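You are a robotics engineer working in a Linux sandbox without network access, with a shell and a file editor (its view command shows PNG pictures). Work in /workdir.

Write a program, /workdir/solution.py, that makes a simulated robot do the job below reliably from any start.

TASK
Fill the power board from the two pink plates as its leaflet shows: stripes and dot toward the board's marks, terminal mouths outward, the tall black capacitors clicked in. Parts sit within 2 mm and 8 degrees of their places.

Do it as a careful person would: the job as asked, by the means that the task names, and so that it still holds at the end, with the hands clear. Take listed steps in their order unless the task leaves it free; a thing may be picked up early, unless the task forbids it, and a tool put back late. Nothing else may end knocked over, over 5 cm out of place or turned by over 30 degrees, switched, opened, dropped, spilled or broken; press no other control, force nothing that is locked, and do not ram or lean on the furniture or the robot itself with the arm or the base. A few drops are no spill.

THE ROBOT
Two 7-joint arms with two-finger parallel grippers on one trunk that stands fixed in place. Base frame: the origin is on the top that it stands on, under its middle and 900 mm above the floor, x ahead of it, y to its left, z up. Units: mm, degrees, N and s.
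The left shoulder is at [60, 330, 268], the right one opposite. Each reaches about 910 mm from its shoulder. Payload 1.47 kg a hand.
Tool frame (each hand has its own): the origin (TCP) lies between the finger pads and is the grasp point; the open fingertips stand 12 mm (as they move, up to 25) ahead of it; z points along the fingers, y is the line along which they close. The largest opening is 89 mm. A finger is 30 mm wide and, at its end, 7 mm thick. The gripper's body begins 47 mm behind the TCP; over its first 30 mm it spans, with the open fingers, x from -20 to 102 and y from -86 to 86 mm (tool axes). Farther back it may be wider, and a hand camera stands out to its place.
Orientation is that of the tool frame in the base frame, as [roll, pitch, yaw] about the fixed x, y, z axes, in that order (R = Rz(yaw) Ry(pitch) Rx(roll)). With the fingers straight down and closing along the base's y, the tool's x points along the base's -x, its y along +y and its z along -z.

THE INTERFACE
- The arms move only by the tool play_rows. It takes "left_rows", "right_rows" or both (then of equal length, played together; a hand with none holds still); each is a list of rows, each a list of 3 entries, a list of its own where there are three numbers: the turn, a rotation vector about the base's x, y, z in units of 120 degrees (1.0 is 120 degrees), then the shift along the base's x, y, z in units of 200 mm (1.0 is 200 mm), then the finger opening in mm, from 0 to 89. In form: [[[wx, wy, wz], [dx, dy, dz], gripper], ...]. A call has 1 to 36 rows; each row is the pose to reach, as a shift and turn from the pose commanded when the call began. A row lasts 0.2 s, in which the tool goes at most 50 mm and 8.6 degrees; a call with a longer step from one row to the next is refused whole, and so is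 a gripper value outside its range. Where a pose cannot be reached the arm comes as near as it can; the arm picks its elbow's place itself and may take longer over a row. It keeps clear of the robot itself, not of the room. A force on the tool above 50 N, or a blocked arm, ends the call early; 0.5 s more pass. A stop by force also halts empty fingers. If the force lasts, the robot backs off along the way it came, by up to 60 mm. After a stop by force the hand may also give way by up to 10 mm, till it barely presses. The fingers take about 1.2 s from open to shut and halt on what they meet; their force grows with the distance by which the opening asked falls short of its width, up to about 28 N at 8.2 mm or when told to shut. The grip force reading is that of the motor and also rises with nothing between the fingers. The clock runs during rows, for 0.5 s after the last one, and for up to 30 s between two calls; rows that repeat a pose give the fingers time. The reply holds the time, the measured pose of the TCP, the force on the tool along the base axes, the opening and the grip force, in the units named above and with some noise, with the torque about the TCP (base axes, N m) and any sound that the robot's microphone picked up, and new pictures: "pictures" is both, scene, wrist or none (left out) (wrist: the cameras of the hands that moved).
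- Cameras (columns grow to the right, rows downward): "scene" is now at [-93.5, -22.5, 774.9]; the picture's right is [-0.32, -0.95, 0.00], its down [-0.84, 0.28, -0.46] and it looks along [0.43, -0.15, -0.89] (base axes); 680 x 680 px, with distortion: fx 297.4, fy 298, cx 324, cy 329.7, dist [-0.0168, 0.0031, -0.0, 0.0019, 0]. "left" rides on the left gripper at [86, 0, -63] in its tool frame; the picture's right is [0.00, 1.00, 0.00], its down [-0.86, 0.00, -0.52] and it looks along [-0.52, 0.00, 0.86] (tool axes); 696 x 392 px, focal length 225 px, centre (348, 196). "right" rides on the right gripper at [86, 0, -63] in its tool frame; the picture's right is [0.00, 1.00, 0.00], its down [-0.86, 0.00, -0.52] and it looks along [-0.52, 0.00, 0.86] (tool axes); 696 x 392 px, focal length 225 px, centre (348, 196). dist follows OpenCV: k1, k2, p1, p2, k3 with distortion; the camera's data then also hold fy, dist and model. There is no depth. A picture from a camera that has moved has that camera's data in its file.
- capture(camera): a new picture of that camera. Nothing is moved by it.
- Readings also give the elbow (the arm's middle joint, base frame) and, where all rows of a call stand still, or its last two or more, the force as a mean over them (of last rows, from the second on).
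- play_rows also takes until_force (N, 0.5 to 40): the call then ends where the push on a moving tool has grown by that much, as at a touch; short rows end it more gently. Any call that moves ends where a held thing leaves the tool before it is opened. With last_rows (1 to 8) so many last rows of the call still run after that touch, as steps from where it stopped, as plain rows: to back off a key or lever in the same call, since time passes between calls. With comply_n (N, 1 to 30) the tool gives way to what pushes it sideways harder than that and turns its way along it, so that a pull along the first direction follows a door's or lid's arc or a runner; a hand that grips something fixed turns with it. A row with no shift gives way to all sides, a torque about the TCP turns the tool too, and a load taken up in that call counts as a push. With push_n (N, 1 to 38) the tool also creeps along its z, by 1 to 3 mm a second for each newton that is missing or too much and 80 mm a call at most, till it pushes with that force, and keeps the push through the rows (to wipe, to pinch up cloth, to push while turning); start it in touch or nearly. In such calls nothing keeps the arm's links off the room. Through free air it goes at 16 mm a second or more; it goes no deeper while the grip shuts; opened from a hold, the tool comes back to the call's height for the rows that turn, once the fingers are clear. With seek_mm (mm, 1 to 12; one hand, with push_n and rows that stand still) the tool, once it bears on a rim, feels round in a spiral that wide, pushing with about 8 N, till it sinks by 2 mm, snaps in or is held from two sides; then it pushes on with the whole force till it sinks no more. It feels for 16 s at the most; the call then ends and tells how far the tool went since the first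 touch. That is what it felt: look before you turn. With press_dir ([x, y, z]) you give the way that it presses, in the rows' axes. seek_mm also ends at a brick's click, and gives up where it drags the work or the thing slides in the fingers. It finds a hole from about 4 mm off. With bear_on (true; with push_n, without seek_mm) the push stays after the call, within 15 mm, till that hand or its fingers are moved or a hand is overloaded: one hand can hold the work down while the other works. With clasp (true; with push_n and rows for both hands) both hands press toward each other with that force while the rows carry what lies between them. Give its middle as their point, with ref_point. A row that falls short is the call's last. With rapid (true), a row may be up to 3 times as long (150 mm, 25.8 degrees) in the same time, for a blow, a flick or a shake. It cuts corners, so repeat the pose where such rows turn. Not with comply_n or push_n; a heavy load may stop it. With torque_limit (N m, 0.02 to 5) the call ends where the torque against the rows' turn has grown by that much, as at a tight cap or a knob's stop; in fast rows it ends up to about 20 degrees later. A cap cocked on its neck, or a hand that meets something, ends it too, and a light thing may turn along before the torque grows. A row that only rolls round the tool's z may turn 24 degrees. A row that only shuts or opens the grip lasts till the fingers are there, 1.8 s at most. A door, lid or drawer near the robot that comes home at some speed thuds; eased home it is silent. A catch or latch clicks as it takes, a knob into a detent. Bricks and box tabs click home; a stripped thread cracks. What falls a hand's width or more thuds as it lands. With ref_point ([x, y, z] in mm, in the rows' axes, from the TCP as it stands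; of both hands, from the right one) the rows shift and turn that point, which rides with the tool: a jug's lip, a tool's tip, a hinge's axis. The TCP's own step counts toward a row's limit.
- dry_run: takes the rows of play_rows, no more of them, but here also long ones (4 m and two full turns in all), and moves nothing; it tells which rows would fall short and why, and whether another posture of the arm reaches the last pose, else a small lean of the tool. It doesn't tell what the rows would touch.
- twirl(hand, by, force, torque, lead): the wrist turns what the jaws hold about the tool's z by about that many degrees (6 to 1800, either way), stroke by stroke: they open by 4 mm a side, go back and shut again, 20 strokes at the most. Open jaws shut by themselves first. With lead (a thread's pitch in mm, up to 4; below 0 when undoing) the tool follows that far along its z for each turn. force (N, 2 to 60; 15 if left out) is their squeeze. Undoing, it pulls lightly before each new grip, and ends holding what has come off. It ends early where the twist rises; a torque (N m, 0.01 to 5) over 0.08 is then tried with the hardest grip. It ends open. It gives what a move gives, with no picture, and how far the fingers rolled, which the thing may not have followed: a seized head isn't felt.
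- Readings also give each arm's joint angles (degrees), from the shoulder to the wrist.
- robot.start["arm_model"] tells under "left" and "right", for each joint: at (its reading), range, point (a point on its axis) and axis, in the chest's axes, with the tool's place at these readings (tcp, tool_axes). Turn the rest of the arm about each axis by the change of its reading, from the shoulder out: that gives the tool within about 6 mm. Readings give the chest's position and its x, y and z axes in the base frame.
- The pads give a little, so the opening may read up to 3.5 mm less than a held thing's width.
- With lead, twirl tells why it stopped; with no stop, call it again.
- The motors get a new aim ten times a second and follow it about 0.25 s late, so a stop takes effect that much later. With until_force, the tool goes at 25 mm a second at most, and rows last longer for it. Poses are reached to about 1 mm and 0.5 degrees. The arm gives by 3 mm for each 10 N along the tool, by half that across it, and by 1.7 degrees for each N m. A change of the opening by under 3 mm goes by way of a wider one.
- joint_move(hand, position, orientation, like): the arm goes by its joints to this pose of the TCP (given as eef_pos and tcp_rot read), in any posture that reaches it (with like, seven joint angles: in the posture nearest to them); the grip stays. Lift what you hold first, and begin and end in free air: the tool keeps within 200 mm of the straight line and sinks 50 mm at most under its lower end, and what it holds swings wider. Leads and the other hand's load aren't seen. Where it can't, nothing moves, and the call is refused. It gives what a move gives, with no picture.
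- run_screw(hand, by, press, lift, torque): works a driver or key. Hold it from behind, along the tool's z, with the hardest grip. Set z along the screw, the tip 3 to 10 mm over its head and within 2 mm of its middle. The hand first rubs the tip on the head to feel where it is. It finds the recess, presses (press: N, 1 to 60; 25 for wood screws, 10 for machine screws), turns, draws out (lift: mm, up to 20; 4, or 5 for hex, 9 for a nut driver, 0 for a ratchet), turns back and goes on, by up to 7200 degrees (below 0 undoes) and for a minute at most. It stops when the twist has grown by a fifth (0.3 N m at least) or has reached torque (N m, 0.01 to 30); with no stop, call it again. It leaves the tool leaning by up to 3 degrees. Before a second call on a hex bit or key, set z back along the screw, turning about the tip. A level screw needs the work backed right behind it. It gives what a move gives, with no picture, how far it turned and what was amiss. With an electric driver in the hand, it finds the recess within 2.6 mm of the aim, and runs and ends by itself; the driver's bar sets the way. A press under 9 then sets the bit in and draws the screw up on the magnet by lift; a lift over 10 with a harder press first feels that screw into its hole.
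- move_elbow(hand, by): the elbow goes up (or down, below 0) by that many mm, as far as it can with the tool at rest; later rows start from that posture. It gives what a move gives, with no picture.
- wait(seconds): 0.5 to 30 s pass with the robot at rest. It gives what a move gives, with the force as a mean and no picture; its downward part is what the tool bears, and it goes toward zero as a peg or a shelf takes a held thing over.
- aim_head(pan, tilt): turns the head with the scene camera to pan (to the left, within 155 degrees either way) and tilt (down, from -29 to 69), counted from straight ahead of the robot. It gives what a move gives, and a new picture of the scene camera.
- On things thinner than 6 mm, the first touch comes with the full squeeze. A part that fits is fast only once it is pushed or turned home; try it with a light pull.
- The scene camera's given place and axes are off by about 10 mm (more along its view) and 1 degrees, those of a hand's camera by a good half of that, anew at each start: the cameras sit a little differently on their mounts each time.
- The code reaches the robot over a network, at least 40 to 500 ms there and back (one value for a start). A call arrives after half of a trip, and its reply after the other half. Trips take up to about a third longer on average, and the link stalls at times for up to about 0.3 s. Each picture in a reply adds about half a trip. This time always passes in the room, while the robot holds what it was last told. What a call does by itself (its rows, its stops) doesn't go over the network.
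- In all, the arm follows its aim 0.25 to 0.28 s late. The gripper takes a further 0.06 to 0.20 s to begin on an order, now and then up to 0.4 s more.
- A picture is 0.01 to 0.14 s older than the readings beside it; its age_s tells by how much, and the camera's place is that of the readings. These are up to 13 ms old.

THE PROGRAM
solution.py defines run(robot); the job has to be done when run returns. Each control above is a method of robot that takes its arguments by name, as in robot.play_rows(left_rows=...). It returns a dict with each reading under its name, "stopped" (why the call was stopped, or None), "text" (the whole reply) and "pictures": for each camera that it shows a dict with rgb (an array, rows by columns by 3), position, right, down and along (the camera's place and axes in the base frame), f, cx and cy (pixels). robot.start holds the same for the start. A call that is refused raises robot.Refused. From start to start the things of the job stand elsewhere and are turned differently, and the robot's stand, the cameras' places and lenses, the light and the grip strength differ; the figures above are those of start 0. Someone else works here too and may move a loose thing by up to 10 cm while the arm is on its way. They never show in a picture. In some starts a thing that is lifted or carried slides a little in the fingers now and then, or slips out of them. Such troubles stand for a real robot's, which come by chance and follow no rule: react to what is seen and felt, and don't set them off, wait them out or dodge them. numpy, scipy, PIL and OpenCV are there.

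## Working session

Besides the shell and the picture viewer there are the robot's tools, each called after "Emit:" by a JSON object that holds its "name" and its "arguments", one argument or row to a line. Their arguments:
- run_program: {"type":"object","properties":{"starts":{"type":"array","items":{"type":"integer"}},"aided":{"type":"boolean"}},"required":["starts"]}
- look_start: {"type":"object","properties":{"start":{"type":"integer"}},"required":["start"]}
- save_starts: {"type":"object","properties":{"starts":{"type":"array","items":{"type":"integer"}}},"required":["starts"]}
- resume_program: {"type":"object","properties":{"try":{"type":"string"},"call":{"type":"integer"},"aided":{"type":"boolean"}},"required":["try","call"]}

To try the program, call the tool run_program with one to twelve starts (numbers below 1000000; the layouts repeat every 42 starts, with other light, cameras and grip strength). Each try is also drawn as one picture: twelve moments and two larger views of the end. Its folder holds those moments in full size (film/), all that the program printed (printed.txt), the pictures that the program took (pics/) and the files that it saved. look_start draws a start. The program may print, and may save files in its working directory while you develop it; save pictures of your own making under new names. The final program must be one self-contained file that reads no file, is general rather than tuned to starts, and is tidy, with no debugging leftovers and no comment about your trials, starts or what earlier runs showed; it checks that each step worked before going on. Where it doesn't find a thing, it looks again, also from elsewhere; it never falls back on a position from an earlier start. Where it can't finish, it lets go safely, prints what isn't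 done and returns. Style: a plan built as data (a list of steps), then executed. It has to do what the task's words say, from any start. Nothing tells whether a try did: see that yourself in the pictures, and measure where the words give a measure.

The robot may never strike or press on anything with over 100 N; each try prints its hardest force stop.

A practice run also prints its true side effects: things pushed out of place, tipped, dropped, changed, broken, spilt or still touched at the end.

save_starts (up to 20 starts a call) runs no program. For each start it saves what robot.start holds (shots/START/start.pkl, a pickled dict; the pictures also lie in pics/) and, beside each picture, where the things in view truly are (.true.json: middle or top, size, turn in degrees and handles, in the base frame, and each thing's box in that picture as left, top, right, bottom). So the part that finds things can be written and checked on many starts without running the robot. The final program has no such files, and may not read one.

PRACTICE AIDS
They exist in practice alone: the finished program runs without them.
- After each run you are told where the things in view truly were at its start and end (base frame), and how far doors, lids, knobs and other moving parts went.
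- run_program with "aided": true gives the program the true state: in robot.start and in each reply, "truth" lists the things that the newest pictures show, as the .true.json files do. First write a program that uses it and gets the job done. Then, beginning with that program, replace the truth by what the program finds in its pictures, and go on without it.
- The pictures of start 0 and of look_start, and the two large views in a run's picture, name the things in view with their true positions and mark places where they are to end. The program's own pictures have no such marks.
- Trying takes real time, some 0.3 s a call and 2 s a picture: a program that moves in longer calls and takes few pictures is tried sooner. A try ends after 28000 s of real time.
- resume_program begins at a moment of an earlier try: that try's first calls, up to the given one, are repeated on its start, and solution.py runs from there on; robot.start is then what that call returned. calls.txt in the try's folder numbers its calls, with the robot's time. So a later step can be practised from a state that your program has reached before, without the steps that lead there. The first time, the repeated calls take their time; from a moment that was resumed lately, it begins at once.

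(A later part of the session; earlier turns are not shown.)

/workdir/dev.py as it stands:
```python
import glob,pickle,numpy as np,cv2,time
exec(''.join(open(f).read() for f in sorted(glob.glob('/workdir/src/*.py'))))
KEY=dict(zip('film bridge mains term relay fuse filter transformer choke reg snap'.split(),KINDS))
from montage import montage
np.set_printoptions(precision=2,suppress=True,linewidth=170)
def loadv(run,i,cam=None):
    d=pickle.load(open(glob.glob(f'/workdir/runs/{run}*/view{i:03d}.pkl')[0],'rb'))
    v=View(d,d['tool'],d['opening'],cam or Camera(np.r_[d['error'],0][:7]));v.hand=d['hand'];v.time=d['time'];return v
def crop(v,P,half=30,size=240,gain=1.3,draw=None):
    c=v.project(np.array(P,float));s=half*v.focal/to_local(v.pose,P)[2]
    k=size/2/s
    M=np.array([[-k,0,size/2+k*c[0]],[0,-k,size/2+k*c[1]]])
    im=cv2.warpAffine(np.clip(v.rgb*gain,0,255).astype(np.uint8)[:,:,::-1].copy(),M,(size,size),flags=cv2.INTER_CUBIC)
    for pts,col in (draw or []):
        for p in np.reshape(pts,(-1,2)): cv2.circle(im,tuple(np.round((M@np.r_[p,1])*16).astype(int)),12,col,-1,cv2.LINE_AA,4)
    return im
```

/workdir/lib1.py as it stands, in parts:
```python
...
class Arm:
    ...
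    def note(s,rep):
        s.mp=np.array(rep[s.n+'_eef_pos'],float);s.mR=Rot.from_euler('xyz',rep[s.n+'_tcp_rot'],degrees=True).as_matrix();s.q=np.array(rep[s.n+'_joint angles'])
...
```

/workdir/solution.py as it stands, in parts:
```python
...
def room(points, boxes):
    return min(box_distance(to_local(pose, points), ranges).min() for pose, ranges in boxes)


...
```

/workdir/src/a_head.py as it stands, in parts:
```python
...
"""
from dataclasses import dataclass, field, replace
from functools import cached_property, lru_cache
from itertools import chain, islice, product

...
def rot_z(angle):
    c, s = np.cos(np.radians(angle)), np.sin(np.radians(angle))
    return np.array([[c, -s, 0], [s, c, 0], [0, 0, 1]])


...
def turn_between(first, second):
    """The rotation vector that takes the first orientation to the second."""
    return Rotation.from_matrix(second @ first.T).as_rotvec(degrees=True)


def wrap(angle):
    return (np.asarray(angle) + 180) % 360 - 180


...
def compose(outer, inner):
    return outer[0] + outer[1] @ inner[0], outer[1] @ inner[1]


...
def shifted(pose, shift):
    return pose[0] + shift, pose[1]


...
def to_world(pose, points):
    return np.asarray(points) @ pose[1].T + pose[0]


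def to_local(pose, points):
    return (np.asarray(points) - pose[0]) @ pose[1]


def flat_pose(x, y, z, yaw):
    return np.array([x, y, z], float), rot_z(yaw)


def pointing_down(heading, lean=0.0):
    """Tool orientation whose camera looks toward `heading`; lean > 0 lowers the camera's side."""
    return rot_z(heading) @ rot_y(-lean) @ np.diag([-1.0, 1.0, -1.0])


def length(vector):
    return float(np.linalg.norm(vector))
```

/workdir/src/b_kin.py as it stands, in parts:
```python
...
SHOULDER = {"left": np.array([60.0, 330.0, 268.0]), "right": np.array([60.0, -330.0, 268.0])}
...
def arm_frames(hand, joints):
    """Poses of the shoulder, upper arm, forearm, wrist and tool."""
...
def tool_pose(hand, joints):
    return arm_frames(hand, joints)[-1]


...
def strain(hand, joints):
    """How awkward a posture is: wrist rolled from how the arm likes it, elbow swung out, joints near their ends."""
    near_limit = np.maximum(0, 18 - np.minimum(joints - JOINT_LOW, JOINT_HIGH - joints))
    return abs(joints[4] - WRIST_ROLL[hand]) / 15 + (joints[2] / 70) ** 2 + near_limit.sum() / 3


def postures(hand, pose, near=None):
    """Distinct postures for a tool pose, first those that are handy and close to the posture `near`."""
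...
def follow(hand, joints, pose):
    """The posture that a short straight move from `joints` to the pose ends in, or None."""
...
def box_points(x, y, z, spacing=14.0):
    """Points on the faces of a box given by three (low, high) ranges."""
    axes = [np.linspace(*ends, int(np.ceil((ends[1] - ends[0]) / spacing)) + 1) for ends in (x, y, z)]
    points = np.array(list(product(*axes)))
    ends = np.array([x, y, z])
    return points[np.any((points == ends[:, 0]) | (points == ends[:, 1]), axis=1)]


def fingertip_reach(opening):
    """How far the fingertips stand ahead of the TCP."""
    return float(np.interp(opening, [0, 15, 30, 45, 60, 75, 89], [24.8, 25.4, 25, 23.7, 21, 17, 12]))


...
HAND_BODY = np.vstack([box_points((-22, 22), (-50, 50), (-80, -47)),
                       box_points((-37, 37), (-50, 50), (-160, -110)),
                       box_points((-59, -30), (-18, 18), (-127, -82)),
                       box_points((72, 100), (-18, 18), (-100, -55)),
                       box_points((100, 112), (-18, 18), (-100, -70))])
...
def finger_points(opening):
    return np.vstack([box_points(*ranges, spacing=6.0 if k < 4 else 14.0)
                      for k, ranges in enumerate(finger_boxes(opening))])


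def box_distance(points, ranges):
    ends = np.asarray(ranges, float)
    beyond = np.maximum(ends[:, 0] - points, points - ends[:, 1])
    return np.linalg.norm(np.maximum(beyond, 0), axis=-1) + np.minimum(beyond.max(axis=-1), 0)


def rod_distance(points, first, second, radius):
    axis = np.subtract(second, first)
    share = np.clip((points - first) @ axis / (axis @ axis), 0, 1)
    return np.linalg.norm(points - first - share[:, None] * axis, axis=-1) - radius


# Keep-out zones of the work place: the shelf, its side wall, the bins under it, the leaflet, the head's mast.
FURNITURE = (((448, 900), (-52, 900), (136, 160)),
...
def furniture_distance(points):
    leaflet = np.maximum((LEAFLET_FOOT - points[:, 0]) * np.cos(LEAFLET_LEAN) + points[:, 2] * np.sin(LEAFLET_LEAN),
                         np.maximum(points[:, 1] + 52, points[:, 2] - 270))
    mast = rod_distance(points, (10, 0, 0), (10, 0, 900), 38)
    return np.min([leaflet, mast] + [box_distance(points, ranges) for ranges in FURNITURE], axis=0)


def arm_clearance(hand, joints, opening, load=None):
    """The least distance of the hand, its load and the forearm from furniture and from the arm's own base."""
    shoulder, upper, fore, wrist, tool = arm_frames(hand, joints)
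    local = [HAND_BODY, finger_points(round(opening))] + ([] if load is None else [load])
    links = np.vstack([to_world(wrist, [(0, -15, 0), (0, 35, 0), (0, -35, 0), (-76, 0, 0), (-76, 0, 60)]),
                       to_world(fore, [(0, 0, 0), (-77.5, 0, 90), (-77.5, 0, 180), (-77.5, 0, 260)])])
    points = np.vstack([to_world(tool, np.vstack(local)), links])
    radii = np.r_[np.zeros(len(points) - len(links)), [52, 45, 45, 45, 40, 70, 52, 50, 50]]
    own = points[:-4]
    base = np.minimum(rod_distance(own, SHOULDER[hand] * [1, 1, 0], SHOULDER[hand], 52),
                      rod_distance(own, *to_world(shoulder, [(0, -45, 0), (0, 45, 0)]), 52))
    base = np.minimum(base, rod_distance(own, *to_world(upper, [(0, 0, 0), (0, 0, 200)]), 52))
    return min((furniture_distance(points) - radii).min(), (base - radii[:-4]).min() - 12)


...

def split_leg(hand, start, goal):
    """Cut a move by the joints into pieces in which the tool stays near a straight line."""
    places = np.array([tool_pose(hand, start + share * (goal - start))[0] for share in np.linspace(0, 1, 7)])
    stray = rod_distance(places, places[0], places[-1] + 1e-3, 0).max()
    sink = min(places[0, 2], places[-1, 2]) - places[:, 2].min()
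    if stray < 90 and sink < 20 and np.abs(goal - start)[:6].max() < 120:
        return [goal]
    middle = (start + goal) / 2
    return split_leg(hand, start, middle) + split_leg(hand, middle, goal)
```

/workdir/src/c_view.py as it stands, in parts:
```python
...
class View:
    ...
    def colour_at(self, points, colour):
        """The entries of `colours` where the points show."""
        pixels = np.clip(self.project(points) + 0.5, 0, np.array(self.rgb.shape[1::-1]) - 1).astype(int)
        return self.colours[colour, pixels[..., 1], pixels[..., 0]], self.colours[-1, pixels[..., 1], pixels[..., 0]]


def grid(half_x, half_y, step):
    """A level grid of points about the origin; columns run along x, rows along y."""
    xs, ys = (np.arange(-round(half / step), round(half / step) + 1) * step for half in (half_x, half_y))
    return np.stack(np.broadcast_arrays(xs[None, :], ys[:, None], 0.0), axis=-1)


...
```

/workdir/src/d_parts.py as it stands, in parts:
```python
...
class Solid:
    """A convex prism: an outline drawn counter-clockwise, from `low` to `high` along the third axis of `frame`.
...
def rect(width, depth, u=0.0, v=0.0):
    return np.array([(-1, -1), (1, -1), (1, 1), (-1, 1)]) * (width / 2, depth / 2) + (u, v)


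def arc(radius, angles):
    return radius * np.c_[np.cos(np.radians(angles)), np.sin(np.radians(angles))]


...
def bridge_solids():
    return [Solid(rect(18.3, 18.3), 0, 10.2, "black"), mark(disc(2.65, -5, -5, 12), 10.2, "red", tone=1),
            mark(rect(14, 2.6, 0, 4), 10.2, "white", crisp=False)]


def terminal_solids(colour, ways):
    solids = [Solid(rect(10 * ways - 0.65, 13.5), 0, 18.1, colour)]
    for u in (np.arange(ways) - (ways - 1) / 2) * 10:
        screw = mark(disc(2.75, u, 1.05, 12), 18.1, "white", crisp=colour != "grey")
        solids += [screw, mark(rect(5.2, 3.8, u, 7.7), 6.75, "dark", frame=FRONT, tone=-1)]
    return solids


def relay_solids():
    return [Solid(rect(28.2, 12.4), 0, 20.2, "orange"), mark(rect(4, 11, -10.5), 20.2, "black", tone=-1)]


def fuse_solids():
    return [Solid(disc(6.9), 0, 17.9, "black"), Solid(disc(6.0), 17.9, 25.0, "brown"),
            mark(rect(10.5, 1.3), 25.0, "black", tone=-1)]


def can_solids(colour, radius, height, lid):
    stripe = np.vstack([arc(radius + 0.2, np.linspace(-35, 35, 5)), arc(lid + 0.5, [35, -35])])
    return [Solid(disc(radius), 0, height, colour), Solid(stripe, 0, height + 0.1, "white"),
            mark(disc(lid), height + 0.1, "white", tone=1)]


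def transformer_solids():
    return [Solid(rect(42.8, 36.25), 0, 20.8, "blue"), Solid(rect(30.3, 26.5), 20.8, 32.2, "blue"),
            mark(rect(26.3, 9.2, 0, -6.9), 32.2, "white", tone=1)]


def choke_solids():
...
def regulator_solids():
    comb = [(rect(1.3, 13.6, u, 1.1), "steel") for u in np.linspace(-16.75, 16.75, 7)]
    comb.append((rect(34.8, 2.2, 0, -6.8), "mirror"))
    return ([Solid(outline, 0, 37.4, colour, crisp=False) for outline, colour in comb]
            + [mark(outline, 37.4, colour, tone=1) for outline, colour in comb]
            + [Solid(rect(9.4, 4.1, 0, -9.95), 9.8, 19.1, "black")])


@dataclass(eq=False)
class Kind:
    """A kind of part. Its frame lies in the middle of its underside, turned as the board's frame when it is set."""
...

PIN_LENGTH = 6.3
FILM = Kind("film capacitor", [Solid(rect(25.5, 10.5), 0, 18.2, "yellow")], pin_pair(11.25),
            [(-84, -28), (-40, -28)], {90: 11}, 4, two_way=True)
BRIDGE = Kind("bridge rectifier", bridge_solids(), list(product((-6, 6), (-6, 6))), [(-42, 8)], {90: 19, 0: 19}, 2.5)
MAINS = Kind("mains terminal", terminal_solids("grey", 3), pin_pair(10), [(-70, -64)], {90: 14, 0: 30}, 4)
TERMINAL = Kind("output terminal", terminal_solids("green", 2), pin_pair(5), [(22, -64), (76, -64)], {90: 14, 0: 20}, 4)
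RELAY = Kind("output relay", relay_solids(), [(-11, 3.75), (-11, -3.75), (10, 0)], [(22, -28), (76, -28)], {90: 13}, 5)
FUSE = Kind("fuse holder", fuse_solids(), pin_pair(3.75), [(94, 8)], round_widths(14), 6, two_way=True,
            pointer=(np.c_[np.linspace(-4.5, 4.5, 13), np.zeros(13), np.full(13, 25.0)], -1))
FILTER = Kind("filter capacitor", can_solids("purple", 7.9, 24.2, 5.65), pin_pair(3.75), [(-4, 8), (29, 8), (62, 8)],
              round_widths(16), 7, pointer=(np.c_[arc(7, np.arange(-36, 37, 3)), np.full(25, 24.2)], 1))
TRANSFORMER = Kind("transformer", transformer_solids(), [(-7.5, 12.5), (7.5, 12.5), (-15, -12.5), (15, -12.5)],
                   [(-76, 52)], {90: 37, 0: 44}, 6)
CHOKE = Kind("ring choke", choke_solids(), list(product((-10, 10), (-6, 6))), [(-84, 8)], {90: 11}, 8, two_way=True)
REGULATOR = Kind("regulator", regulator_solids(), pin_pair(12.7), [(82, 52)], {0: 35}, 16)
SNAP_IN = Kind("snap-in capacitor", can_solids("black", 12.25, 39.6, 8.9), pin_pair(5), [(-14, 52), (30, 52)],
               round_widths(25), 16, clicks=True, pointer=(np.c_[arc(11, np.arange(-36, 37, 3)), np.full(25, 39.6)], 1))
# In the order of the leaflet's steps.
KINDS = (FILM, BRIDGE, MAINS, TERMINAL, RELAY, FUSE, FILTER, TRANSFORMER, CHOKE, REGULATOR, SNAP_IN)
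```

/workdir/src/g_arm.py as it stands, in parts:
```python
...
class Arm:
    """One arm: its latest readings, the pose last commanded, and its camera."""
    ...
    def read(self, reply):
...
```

```bash
cd /workdir && export OMP_NUM_THREADS=1 OPENBLAS_NUM_THREADS=1
python3 - <<'E'
p='src/b_kin.py';s=open(p).read()
a=s.index('def arm_clearance');b=s.index('def split_leg')
s=s[:a]+'''def hand_points(opening, load=None):
    return np.vstack([HAND_BODY, finger_points(round(opening))] + ([] if load is None else [load]))


def link_spheres(hand, joints):
    """Middles and radii of spheres round the wrist, and last four round the forearm."""
    fore, wrist = arm_frames(hand, joints)[2:4]
    middles = np.vstack([to_world(wrist, [(0, -15, 0), (0, 35, 0), (0, -35, 0), (-76, 0, 0), (-76, 0, 60)]),
                         to_world(fore, [(0, 0, 0), (-77.5, 0, 90), (-77.5, 0, 180), (-77.5, 0, 260)])])
    return middles, np.array([52, 45, 45, 45, 40, 70, 52, 50, 50])


def arm_clearance(hand, joints, opening, load=None):
    """The least distance of the hand, its load and the forearm from furniture and from the robot's own body."""
    shoulder, upper, _, _, tool = arm_frames(hand, joints)
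    middles, radii = link_spheres(hand, joints)
    points = np.vstack([to_world(tool, hand_points(opening, load)), middles])
    radii = np.r_[np.zeros(len(points) - len(radii)), radii]
    rods = [(top * (1, 1, 0), top) for top in SHOULDER.values()]
    rods += [to_world(shoulder, [(0, -45, 0), (0, 45, 0)]), to_world(upper, [(0, 0, 0), (0, 0, 200)])]
    body = np.min([rod_distance(points[:-4], *rod, 64) for rod in rods], axis=0)
    return min((furniture_distance(points) - radii).min(), (body - radii[:-4]).min())


def lowest_point(hand, joints, opening, load=None):
    middles, radii = link_spheres(hand, joints)
    return min(to_world(tool_pose(hand, joints), hand_points(opening, load))[:, 2].min(), (middles[:, 2] - radii).min())


TALLEST_THING = 60.0


def leg_is_free(hand, start, goal, opening, load):
    """Whether a move by the joints comes hardly nearer to anything than its ends are."""
    shares = np.linspace(0, 1, int(np.abs(goal - start).max() / 6) + 3)
    path = [start + share * (goal - start) for share in shares]
    for measure, wanted in ((lowest_point, TALLEST_THING + 7), (arm_clearance, 13.0)):
        first, last = (min(wanted, measure(hand, q, opening, load) - 3) for q in (start, goal))
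        for share, q in zip(shares[1:-1], path[1:-1]):
            if measure(hand, q, opening, load) < min(wanted, first + 40 * share, last + 40 * (1 - share)):
                return False
    return True


def by_ways(hand, start, goal, opening, load):
    """Free postures near the direct way between two others: higher, or nearer to the open middle of the bench."""
    level = max(tool_pose(hand, joints)[0][2] for joints in (start, goal))
    for share in np.linspace(0, 1, 5):
        joints = start + share * (goal - start)
        place, rotation = tool_pose(hand, joints)
        toward = (place - SHOULDER[hand]) * (1, 1, 0)
        ahead = X * (290 - place[0])
        for shift, rise in product((0 * Z, ahead / 2, ahead, toward * (300 / length(toward) - 1)), (12, 45, 110, 200)):
            via = follow(hand, joints, (np.r_[(place + shift)[:2], level + rise], rotation))
            if (via is not None and arm_clearance(hand, via, opening, load) > 13
                    and lowest_point(hand, via, opening, load) > TALLEST_THING + 7):
                yield via


def route(hand, start, goal, opening, load=None):
    """Postures to pass on a short, low and free way from one posture to another, or None."""
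    if leg_is_free(hand, start, goal, opening, load):
        return [goal]
    nodes = [start, goal, *by_ways(hand, start, goal, opening, load)]
    heights = [tool_pose(hand, joints)[0][2] for joints in nodes]
    queue, reached = [(0.0, 0.0, [0])], set()
    while queue:
        _, cost, path = heappop(queue)
        last = path[-1]
        if last in reached or (last and not leg_is_free(hand, nodes[path[-2]], nodes[last], opening, load)):
            continue
        if last == 1:
            return [nodes[index] for index in path[1:]]
        reached.add(last)
        for index in set(range(len(nodes))) - reached if len(path) < 5 else ():
            more = cost + 25 + length(nodes[index] - nodes[last]) + abs(heights[index] - heights[last]) / 3
            heappush(queue, (more + 1.2 * length(goal - nodes[index]), more, path + [index]))
    return None


'''+s[b:]
s=s.replace('''# Keep-out zones of the work place: the shelf, its side wall, the bins under it, the leaflet, the head's mast.''','''# Keep-out zones of the work place: the shelf, its side wall, the bins under it, the foot of the head's mast.''')
open(p,'w').write(s)
p='src/a_head.py';s=open(p).read()
s=s.replace("from itertools","from heapq import heappop, heappush\nfrom itertools").replace("dataclass, field, replace","dataclass, field")
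s=s.replace('''def wrap(angle):''','''def angle_between(first, second):
    return length(turn_between(first, second))


def wrap(angle):''')
open(p,'w').write(s)

p='src/d_parts.py';s=open(p).read()
a=s.index('@dataclass(eq=False)\nclass Kind')
s=s[:a]+'''PIN_LENGTH = 6.3


@dataclass
class Span:
    """Two opposite faces to grip: their distance, half their length, the heights between which they are gripped."""
    width: float
    half: float
    low: float
    high: float
    wider: tuple = None     # ranges of a piece that stands out beyond them


@dataclass(eq=False)
class Kind:
    """A kind of part. Its frame lies in the middle of its underside, turned as the board's frame when it is set."""
    name: str
    solids: list
    pins: list
    places: list
    spans: dict             # by the direction in the part's frame along which the fingers close
    two_way: bool = False   # may be set turned by half a turn
    clicks: bool = False
    pointer: tuple = None   # of a round part: points on the mark that tells its turn, and the mark's tone

    def __post_init__(self):
        corners = np.vstack([solid.corners for solid in self.solids])
        self.ranges = np.c_[corners.min(axis=0), corners.max(axis=0)]
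        self.middle = self.ranges.mean(axis=1)
        self.tips = np.array([(u, v, -PIN_LENGTH) for u, v in self.pins])
        self.round = self.pointer is not None
        body = box_points(*self.ranges, spacing=7.0)
        if self.round:
            body[:, :2] *= np.minimum(1, self.ranges[1, 1] / np.hypot(*body[:, :2].T).clip(1))[:, None]
        self.hull = np.vstack([body, self.tips])


@dataclass(eq=False)
class Part:
    kind: Kind
    pose: tuple
    sure: bool = True       # which way round it is

    @property
    def middle(self):
        return to_world(self.pose, self.kind.middle)

    @property
    def upright(self):
        return self.pose[1][2, 2] > 0.9


def pin_pair(half):
    return [(-half, 0), (half, 0)]


def round_spans(diameter, low, high):
    return {direction: Span(diameter, 0, low, high) for direction in (90, 60, 120, 0, 30, 150)}


FILM = Kind("film capacitor", [Solid(rect(25.5, 10.5), 0, 18.2, "yellow")], pin_pair(11.25), [(-84, -28), (-40, -28)],
            {90: Span(11, 13, 4, 18), 0: Span(26, 5, 4, 18)}, two_way=True)
BRIDGE = Kind("bridge rectifier", bridge_solids(), list(product((-6, 6), (-6, 6))), [(-42, 8)],
              {90: Span(19, 9, 2, 10), 0: Span(19, 9, 2, 10)})
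MAINS = Kind("mains terminal", terminal_solids("grey", 3), pin_pair(10), [(-70, -64)],
             {90: Span(14, 14, 4, 18), 0: Span(30, 7, 4, 18)})
TERMINAL = Kind("output terminal", terminal_solids("green", 2), pin_pair(5), [(22, -64), (76, -64)],
                {90: Span(14, 10, 4, 18), 0: Span(20, 7, 4, 18)})
RELAY = Kind("output relay", relay_solids(), [(-11, 3.75), (-11, -3.75), (10, 0)], [(22, -28), (76, -28)],
             {90: Span(13, 14, 4, 20), 0: Span(29, 6, 4, 20)})
FILTER = Kind("filter capacitor", can_solids("purple", 7.9, 24.2, 5.65), pin_pair(3.75), [(-4, 8), (29, 8), (62, 8)],
              round_spans(16, 6, 24), pointer=(np.c_[arc(7, np.arange(-36, 37, 3)), np.full(25, 24.2)], 1))
FUSE = Kind("fuse holder", fuse_solids(), pin_pair(3.75), [(94, 8)], round_spans(14, 5, 17), two_way=True,
            pointer=(np.c_[np.linspace(-4.5, 4.5, 13), np.zeros(13), np.full(13, 25.0)], -1))
TRANSFORMER = Kind("transformer", transformer_solids(), [(-7.5, 12.5), (7.5, 12.5), (-15, -12.5), (15, -12.5)],
                   [(-76, 52)], {90: Span(37, 21, 5, 21), 0: Span(44, 18, 5, 21)})
CHOKE = Kind("ring choke", choke_solids(), list(product((-10, 10), (-6, 6))), [(-84, 8)],
             {90: Span(11, 12, 8, 28, ((-14, 14), (-9, 9), (0, 4))), 0: Span(28, 3, 10, 22)}, two_way=True)
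REGULATOR = Kind("regulator", regulator_solids(), pin_pair(12.7), [(82, 52)],
                 {0: Span(35, 8, 15, 37), 90: Span(16, 17, 15, 37, ((-6, 6), (-13, -8), (0, 27)))})
SNAP_IN = Kind("snap-in capacitor", can_solids("black", 12.25, 39.6, 8.9), pin_pair(5), [(-14, 52), (30, 52)],
               round_spans(25, 15, 39), clicks=True,
               pointer=(np.c_[arc(11, np.arange(-36, 37, 3)), np.full(25, 39.6)], 1))
# In the order of the leaflet's steps.
KINDS = (FILM, BRIDGE, MAINS, TERMINAL, RELAY, FILTER, FUSE, TRANSFORMER, CHOKE, REGULATOR, SNAP_IN)


def rest_pose(kind, up, spot, yaw):
    """A part's pose on a level surface, with its middle over `spot` and the direction `up` of its frame on top.

    A part on its side points with its pins toward `yaw`.
    """
    first = X if abs(up[2]) > 0.5 else -Z
    rotation = rot_z(yaw) @ np.array([first, np.cross(up, first), up])
    depth = kind.ranges[1, 1] if kind.round and abs(up[2]) < 0.5 else -(kind.hull @ up).min()
    return spot - (rotation @ kind.middle) * (1, 1, 0) + Z * depth, rotation


def rest_ups(kind):
    """The directions of a part's frame that can be on top when it rests on a level surface."""
    sides = [rot_z(angle)[:, 0] for angle in range(0, 360, 60 if kind.round else 90)]
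    return sides + [-Z] + [Z] * (len(kind.pins) > 2)


'''
open(p,'w').write(s)
p='dev.py';s=open(p).read()
s=s.replace("relay fuse filter","relay filter fuse")
open(p,'w').write(s)
E
cat > src/h_hold.py <<'E'
# ---------------------------------------------------------------- choosing how to hold a part

HOVER = 60.0
PINS_FREE = 11.0
FINGER_PLAYS = (4.0, 2.0)


@dataclass
class Block:
    """A box, or the cylinder within it."""
    pose: tuple
    ranges: tuple
    round: bool = False

    def distance(self, points):
        local = to_local(self.pose, points)
        if self.round:
            local = np.stack([np.hypot(local[..., 0], local[..., 1]), 0 * local[..., 1], local[..., 2]], axis=-1)
        return box_distance(local, self.ranges)


def block_of(part):
    return Block(part.pose, part.kind.ranges - [(0, 0), (0, 0), (PIN_LENGTH, 0)], part.kind.round)


def gap(blocks, points):
    """The least distance from any of the blocks, for each set of points; more than 10 mm counts as 10."""
    middle = points.reshape(-1, 3).mean(axis=0)
    reach = np.linalg.norm(points - middle, axis=-1).max() + 10
    gaps = [block.distance(points).min(axis=-1) for block in blocks if block.distance(middle) < reach]
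    return np.min(gaps + [np.full(points.shape[:-2], 10.0)], axis=0)


@dataclass
class Room:
    """What a hand has to mind: surfaces that bear parts, things on them, and (hand, tool pose) pairs that failed."""
    floors: list
    things: list
    barred: list


@dataclass
class Hold:
    """A way to hold a part: the tool's pose in the part's frame, and the fingers' width on it and when open."""
    tool: tuple
    width: float
    opening: float
    cost: float


@dataclass
class Way:
    """A free way to a tool pose: the offset from it at which the hand hovers, and the arm's posture there."""
    hover: np.ndarray
    joints: np.ndarray
    cost: float


@dataclass
class Move:
    """A hand that takes a part from one pose to another with one hold."""
    hand: str
    hold: Hold
    start: tuple
    target: tuple
    cost: float


def tilt_cost(rotation, up):
    """How far the tool is from pointing down; the hand can lean farther with its camera on the high side."""
    x, y, z = up @ rotation
    lean, tilt = np.degrees([np.arctan2(-x, -z), np.arcsin(np.clip(y, -1, 1))])
    return abs(lean) / 20 + abs(tilt) / 10 if -67 < lean < 37 and abs(tilt) < 32 else np.inf


def tool_turns(kind, ups):
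    """The tool's orientations in the part's frame that suit it with either direction on top, the best first."""
    spans = list(kind.spans.items())
    for up in ups:
        if kind.round and abs(up[2]) < 0.7:
            spans = [(np.degrees(np.arctan2(up[1], up[0])) + 90 + roll, kind.spans[0]) for roll in (0, 15, -15, 30, -30)]
            break
    turns = []
    for (rank, (closing, span)), side, lean in product(enumerate(spans), (90, -90), range(-180, 180, 5)):
        rotation = pointing_down(closing + side, lean)
        turns.append((rank / (2 if kind.round else 1) + sum(tilt_cost(rotation, up) for up in ups), span, rotation))
    return sorted((turn for turn in turns if turn[0] < np.inf), key=lambda turn: turn[0])


@lru_cache(maxsize=None)
def fingertip_points(width, opening):
    points = np.vstack([finger_points(round(width)), finger_points(round(opening))])
    return points[points[:, 2] > fingertip_reach(width) - 30]


def holds_with(span, rotation, ends, room):
    """Holds with the tool turned so, that leave the fingers room at both ends: the best, and one to either side."""
    across = np.cross(Z, rotation[:, 1])
    face = np.array([a * across + z * Z for a, z in product(np.linspace(-span.half, span.half, 9),
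                                                            np.linspace(span.low, span.high, 13))]) @ rotation
    middle = face.mean(axis=0)
    xs, zs = (axis.ravel() for axis in np.meshgrid(np.arange(-21, 22, 3), np.arange(-15, 24)))
    tips = middle + np.c_[xs, 0 * xs, zs]
    behind = tips[:, None] - face
    share = np.mean((np.abs(behind[..., 0]) < 14.5) & (behind[..., 2] > 0.4) & (behind[..., 2] < 40), axis=1)
    costs = 6 * (share.max() - share) + np.abs(xs) / 7 + zs / 50
    usable = share > 0.17
    places = (tips - Z * fingertip_reach(span.width)) @ rotation.T
    for play in FINGER_PLAYS:
        opening = span.width + 2 * play
        points = places[usable, None] + fingertip_points(span.width, opening) @ rotation.T
        free = np.zeros(len(tips))
        free[usable] = np.min([gap(room.floors + room.things, to_world(end, points)) for end in ends], axis=0)
        if span.wider:
            free[usable] *= box_distance(points, span.wider).min(axis=1) > 0.5
        total = np.where(free > 1.1, costs + np.maximum(0, 3 - free) / 2 + (FINGER_PLAYS[0] - play), np.inf)
        best = {np.argmin(np.where(side, total, np.inf)) for side in (usable, xs > 5, xs < -5)}
        holds = [Hold((places[k], rotation), span.width, opening, total[k]) for k in best if total[k] < np.inf]
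        if holds:
            return sorted(holds, key=lambda hold: hold.cost)
    return []


def ways_to(hand, tool, opening, load, room, near=None, arriving=True):
    """Free ways down to a tool pose, straight or along the fingers; the last stretch, for the pins, is upright."""
    if any(hand == other and length(tool[0] - pose[0]) < 10 and angle_between(tool[1], pose[1]) < 12
           for other, pose in room.barred):
        return
    points, cargo = to_world(tool, hand_points(opening)), to_world(tool, load)
    for slant in (0, 1) if tool[1][2, 2] > -0.995 else (0,):
        back = tool[1][:, 2] / min(tool[1][2, 2], -0.6) * (1, 1, 0)
        hover = Z * HOVER + slant * (HOVER - PINS_FREE) * back
        offsets = np.array([0 * Z, Z * PINS_FREE / 2, *np.linspace(Z * PINS_FREE, hover, 6)])[:, None]
        if furniture_distance(np.vstack([points, points + hover])).min() < 5:
            continue
        space = gap(room.floors + room.things, points + offsets).min()
        if space < 0.7 or ((arriving or slant) and gap(room.things, cargo + offsets[0 if arriving else 3:]).min() < 0.5):
            continue
        for upper in postures(hand, shifted(tool, hover), near):
            lower = follow(hand, upper, tool) if arm_clearance(hand, upper, opening, load) > 5 else None
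            if lower is not None and arm_clearance(hand, lower, opening, load) > 5:
                middles, radii = link_spheres(hand, lower)
                if min((block.distance(middles) - radii).min() for block in room.floors + room.things) > 5:
                    yield Way(hover, upper, strain(hand, upper))


def best_move(kind, starts, targets, room, hands, limit=np.inf):
    """The best way to take a part from one of `starts` to one of `targets` that costs less than `limit`, or None.

    Either list holds poses that are alike for the fingers, with the same side on top.
    """
    def first_way(hand, hold, poses, near, arriving):
        load = to_local(hold.tool, kind.hull)
        ways = ((pose, way) for pose in poses
                for way in ways_to(hand, compose(pose, hold.tool), hold.opening, load, room, near, arriving))
        return next(ways, (None, None))

    best, ends = None, (starts[0], targets[0])
    for turn_cost, span, rotation in tool_turns(kind, [end[1][2] for end in ends]):
        if turn_cost > limit:
            break
        for hold, (order, hand) in product(holds_with(span, rotation, ends, room), enumerate(hands)):
            least = turn_cost + hold.cost + 4 * order
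            if least > limit or (len(starts) > len(targets) and not first_way(hand, hold, targets, None, True)[1]):
                continue
            start, first = first_way(hand, hold, starts, None, False)
            target, last = first_way(hand, hold, targets, first.joints, True) if first else (None, None)
            if last:
                cost = least + (first.cost + last.cost) / 2 + np.abs(first.joints - last.joints).max() / 150
                if best is None or cost < best.cost:
                    best, limit = Move(hand, hold, start, target, cost), min(limit, cost - 1.5, least + 2.5)
    return best


E
cat > layouts.py <<'E'
from dev import *
import json
LP=[('transformer',0,0,0),('reg',1,-72,270),('choke',-54,0,270),('bridge',-54,-72,0),('film',-100,0,270),('film',-100,-72,0),('mains',-146,-38,270)]
RP=[('fuse',0,0,0),('term',0,48,90),('term',0,96,270),('relay',46,16,270),('relay',46,86,90),('filter',94,0,180),('filter',94,48,90),('filter',94,96,270),('snap',144,26,0),('snap',144,86,90)]
def truths(s):
    T={}
    for f in glob.glob(f'shots/{s%42}/pics/*.true.json'):
        for t in json.load(open(f))['things']: T[t['name']]=t
    return T
def layout(s):
    T=truths(s);g=lambda n,z:flat_pose(*T[n]['centre'][:2],z,T[n]['yaw'])
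    parts=[Part(KEY[k],compose(g(n,12),flat_pose(x,y,0,a))) for n,P in (('potted transformer',LP),('upright fuse holder',RP)) for k,x,y,a in P]
    return g('solder pallet',19),parts
E
cat > t_b.py <<'E'
from layouts import *
# plate outline and other things on the table
for run,i0,k in (('013_start131',6,0),('013_start136',6,0),('012_start128',89,7)):
    s=int(run[-3:]);board,parts=layout(s);V=[loadv(run,i0+j) for j in range(3)]
    c=np.mean([p.pose[0] for p in (parts[:7] if k==0 else parts[7:])],0);G=grid(150,150,1)+c
    pk=np.mean([v.colour_at(G,0)[0] for v in V],0)>.6;pk=cv2.morphologyEx(pk.astype(np.uint8),cv2.MORPH_OPEN,np.ones((5,5)))>0
    L=to_local(parts[k].pose,G[pk]);print(np.percentile(L[:,:2],[.2,99.8],axis=0).T.ravel())
O={}
for s in range(42):
    for f in glob.glob(f'shots/{s}/pics/*.true.json'):
        for t in json.load(open(f))['things']:
            if t['centre'][2]<80 and t['centre'][2]>-5 and (t['centre'][1]>230 or t['centre'][0]>440 or t['centre'][1]<-560 or t['centre'][0]<120): O.setdefault(t['name'],[]).append(t['centre'])
for n,c in O.items(): print(n,len(c),np.min(c,0),np.max(c,0))
E
python3 t_b.py
```

```text
[-175.77   31.74 -107.64   30.48]
[-175.84   30.65 -106.79   30.92]
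[-31.1  175.34 -20.99 116.55]
```

```bash
cd /workdir && ls && wc -l src/*.py
```

```text
build.py
cal008.pkl
cams009.pkl
ctx.py
dbg.py
dev.py
exp1.py
exp2.py
exp3.py
exp4.py
exp5.py
geo.py
kin.py
layouts.py
lib0.py
lib1.py
montage.py
pics
prep011.pkl
prep011.py
runs
seeks.py
shots
solution.py
src
src_old
start0
t_a.py
t_b.py
t_cal.py
t_cal2.py
t_col.py
t_dims.py
t_find.py
t_ov.py
v
   96 src/a_head.py
  242 src/b_kin.py
  124 src/c_view.py
  206 src/d_parts.py
   95 src/e_board.py
  101 src/f_fit.py
  139 src/f_look.py
   87 src/g_arm.py
  174 src/h_hold.py
  138 src/i_bench.py
  144 src/j_set.py
 1546 total
```

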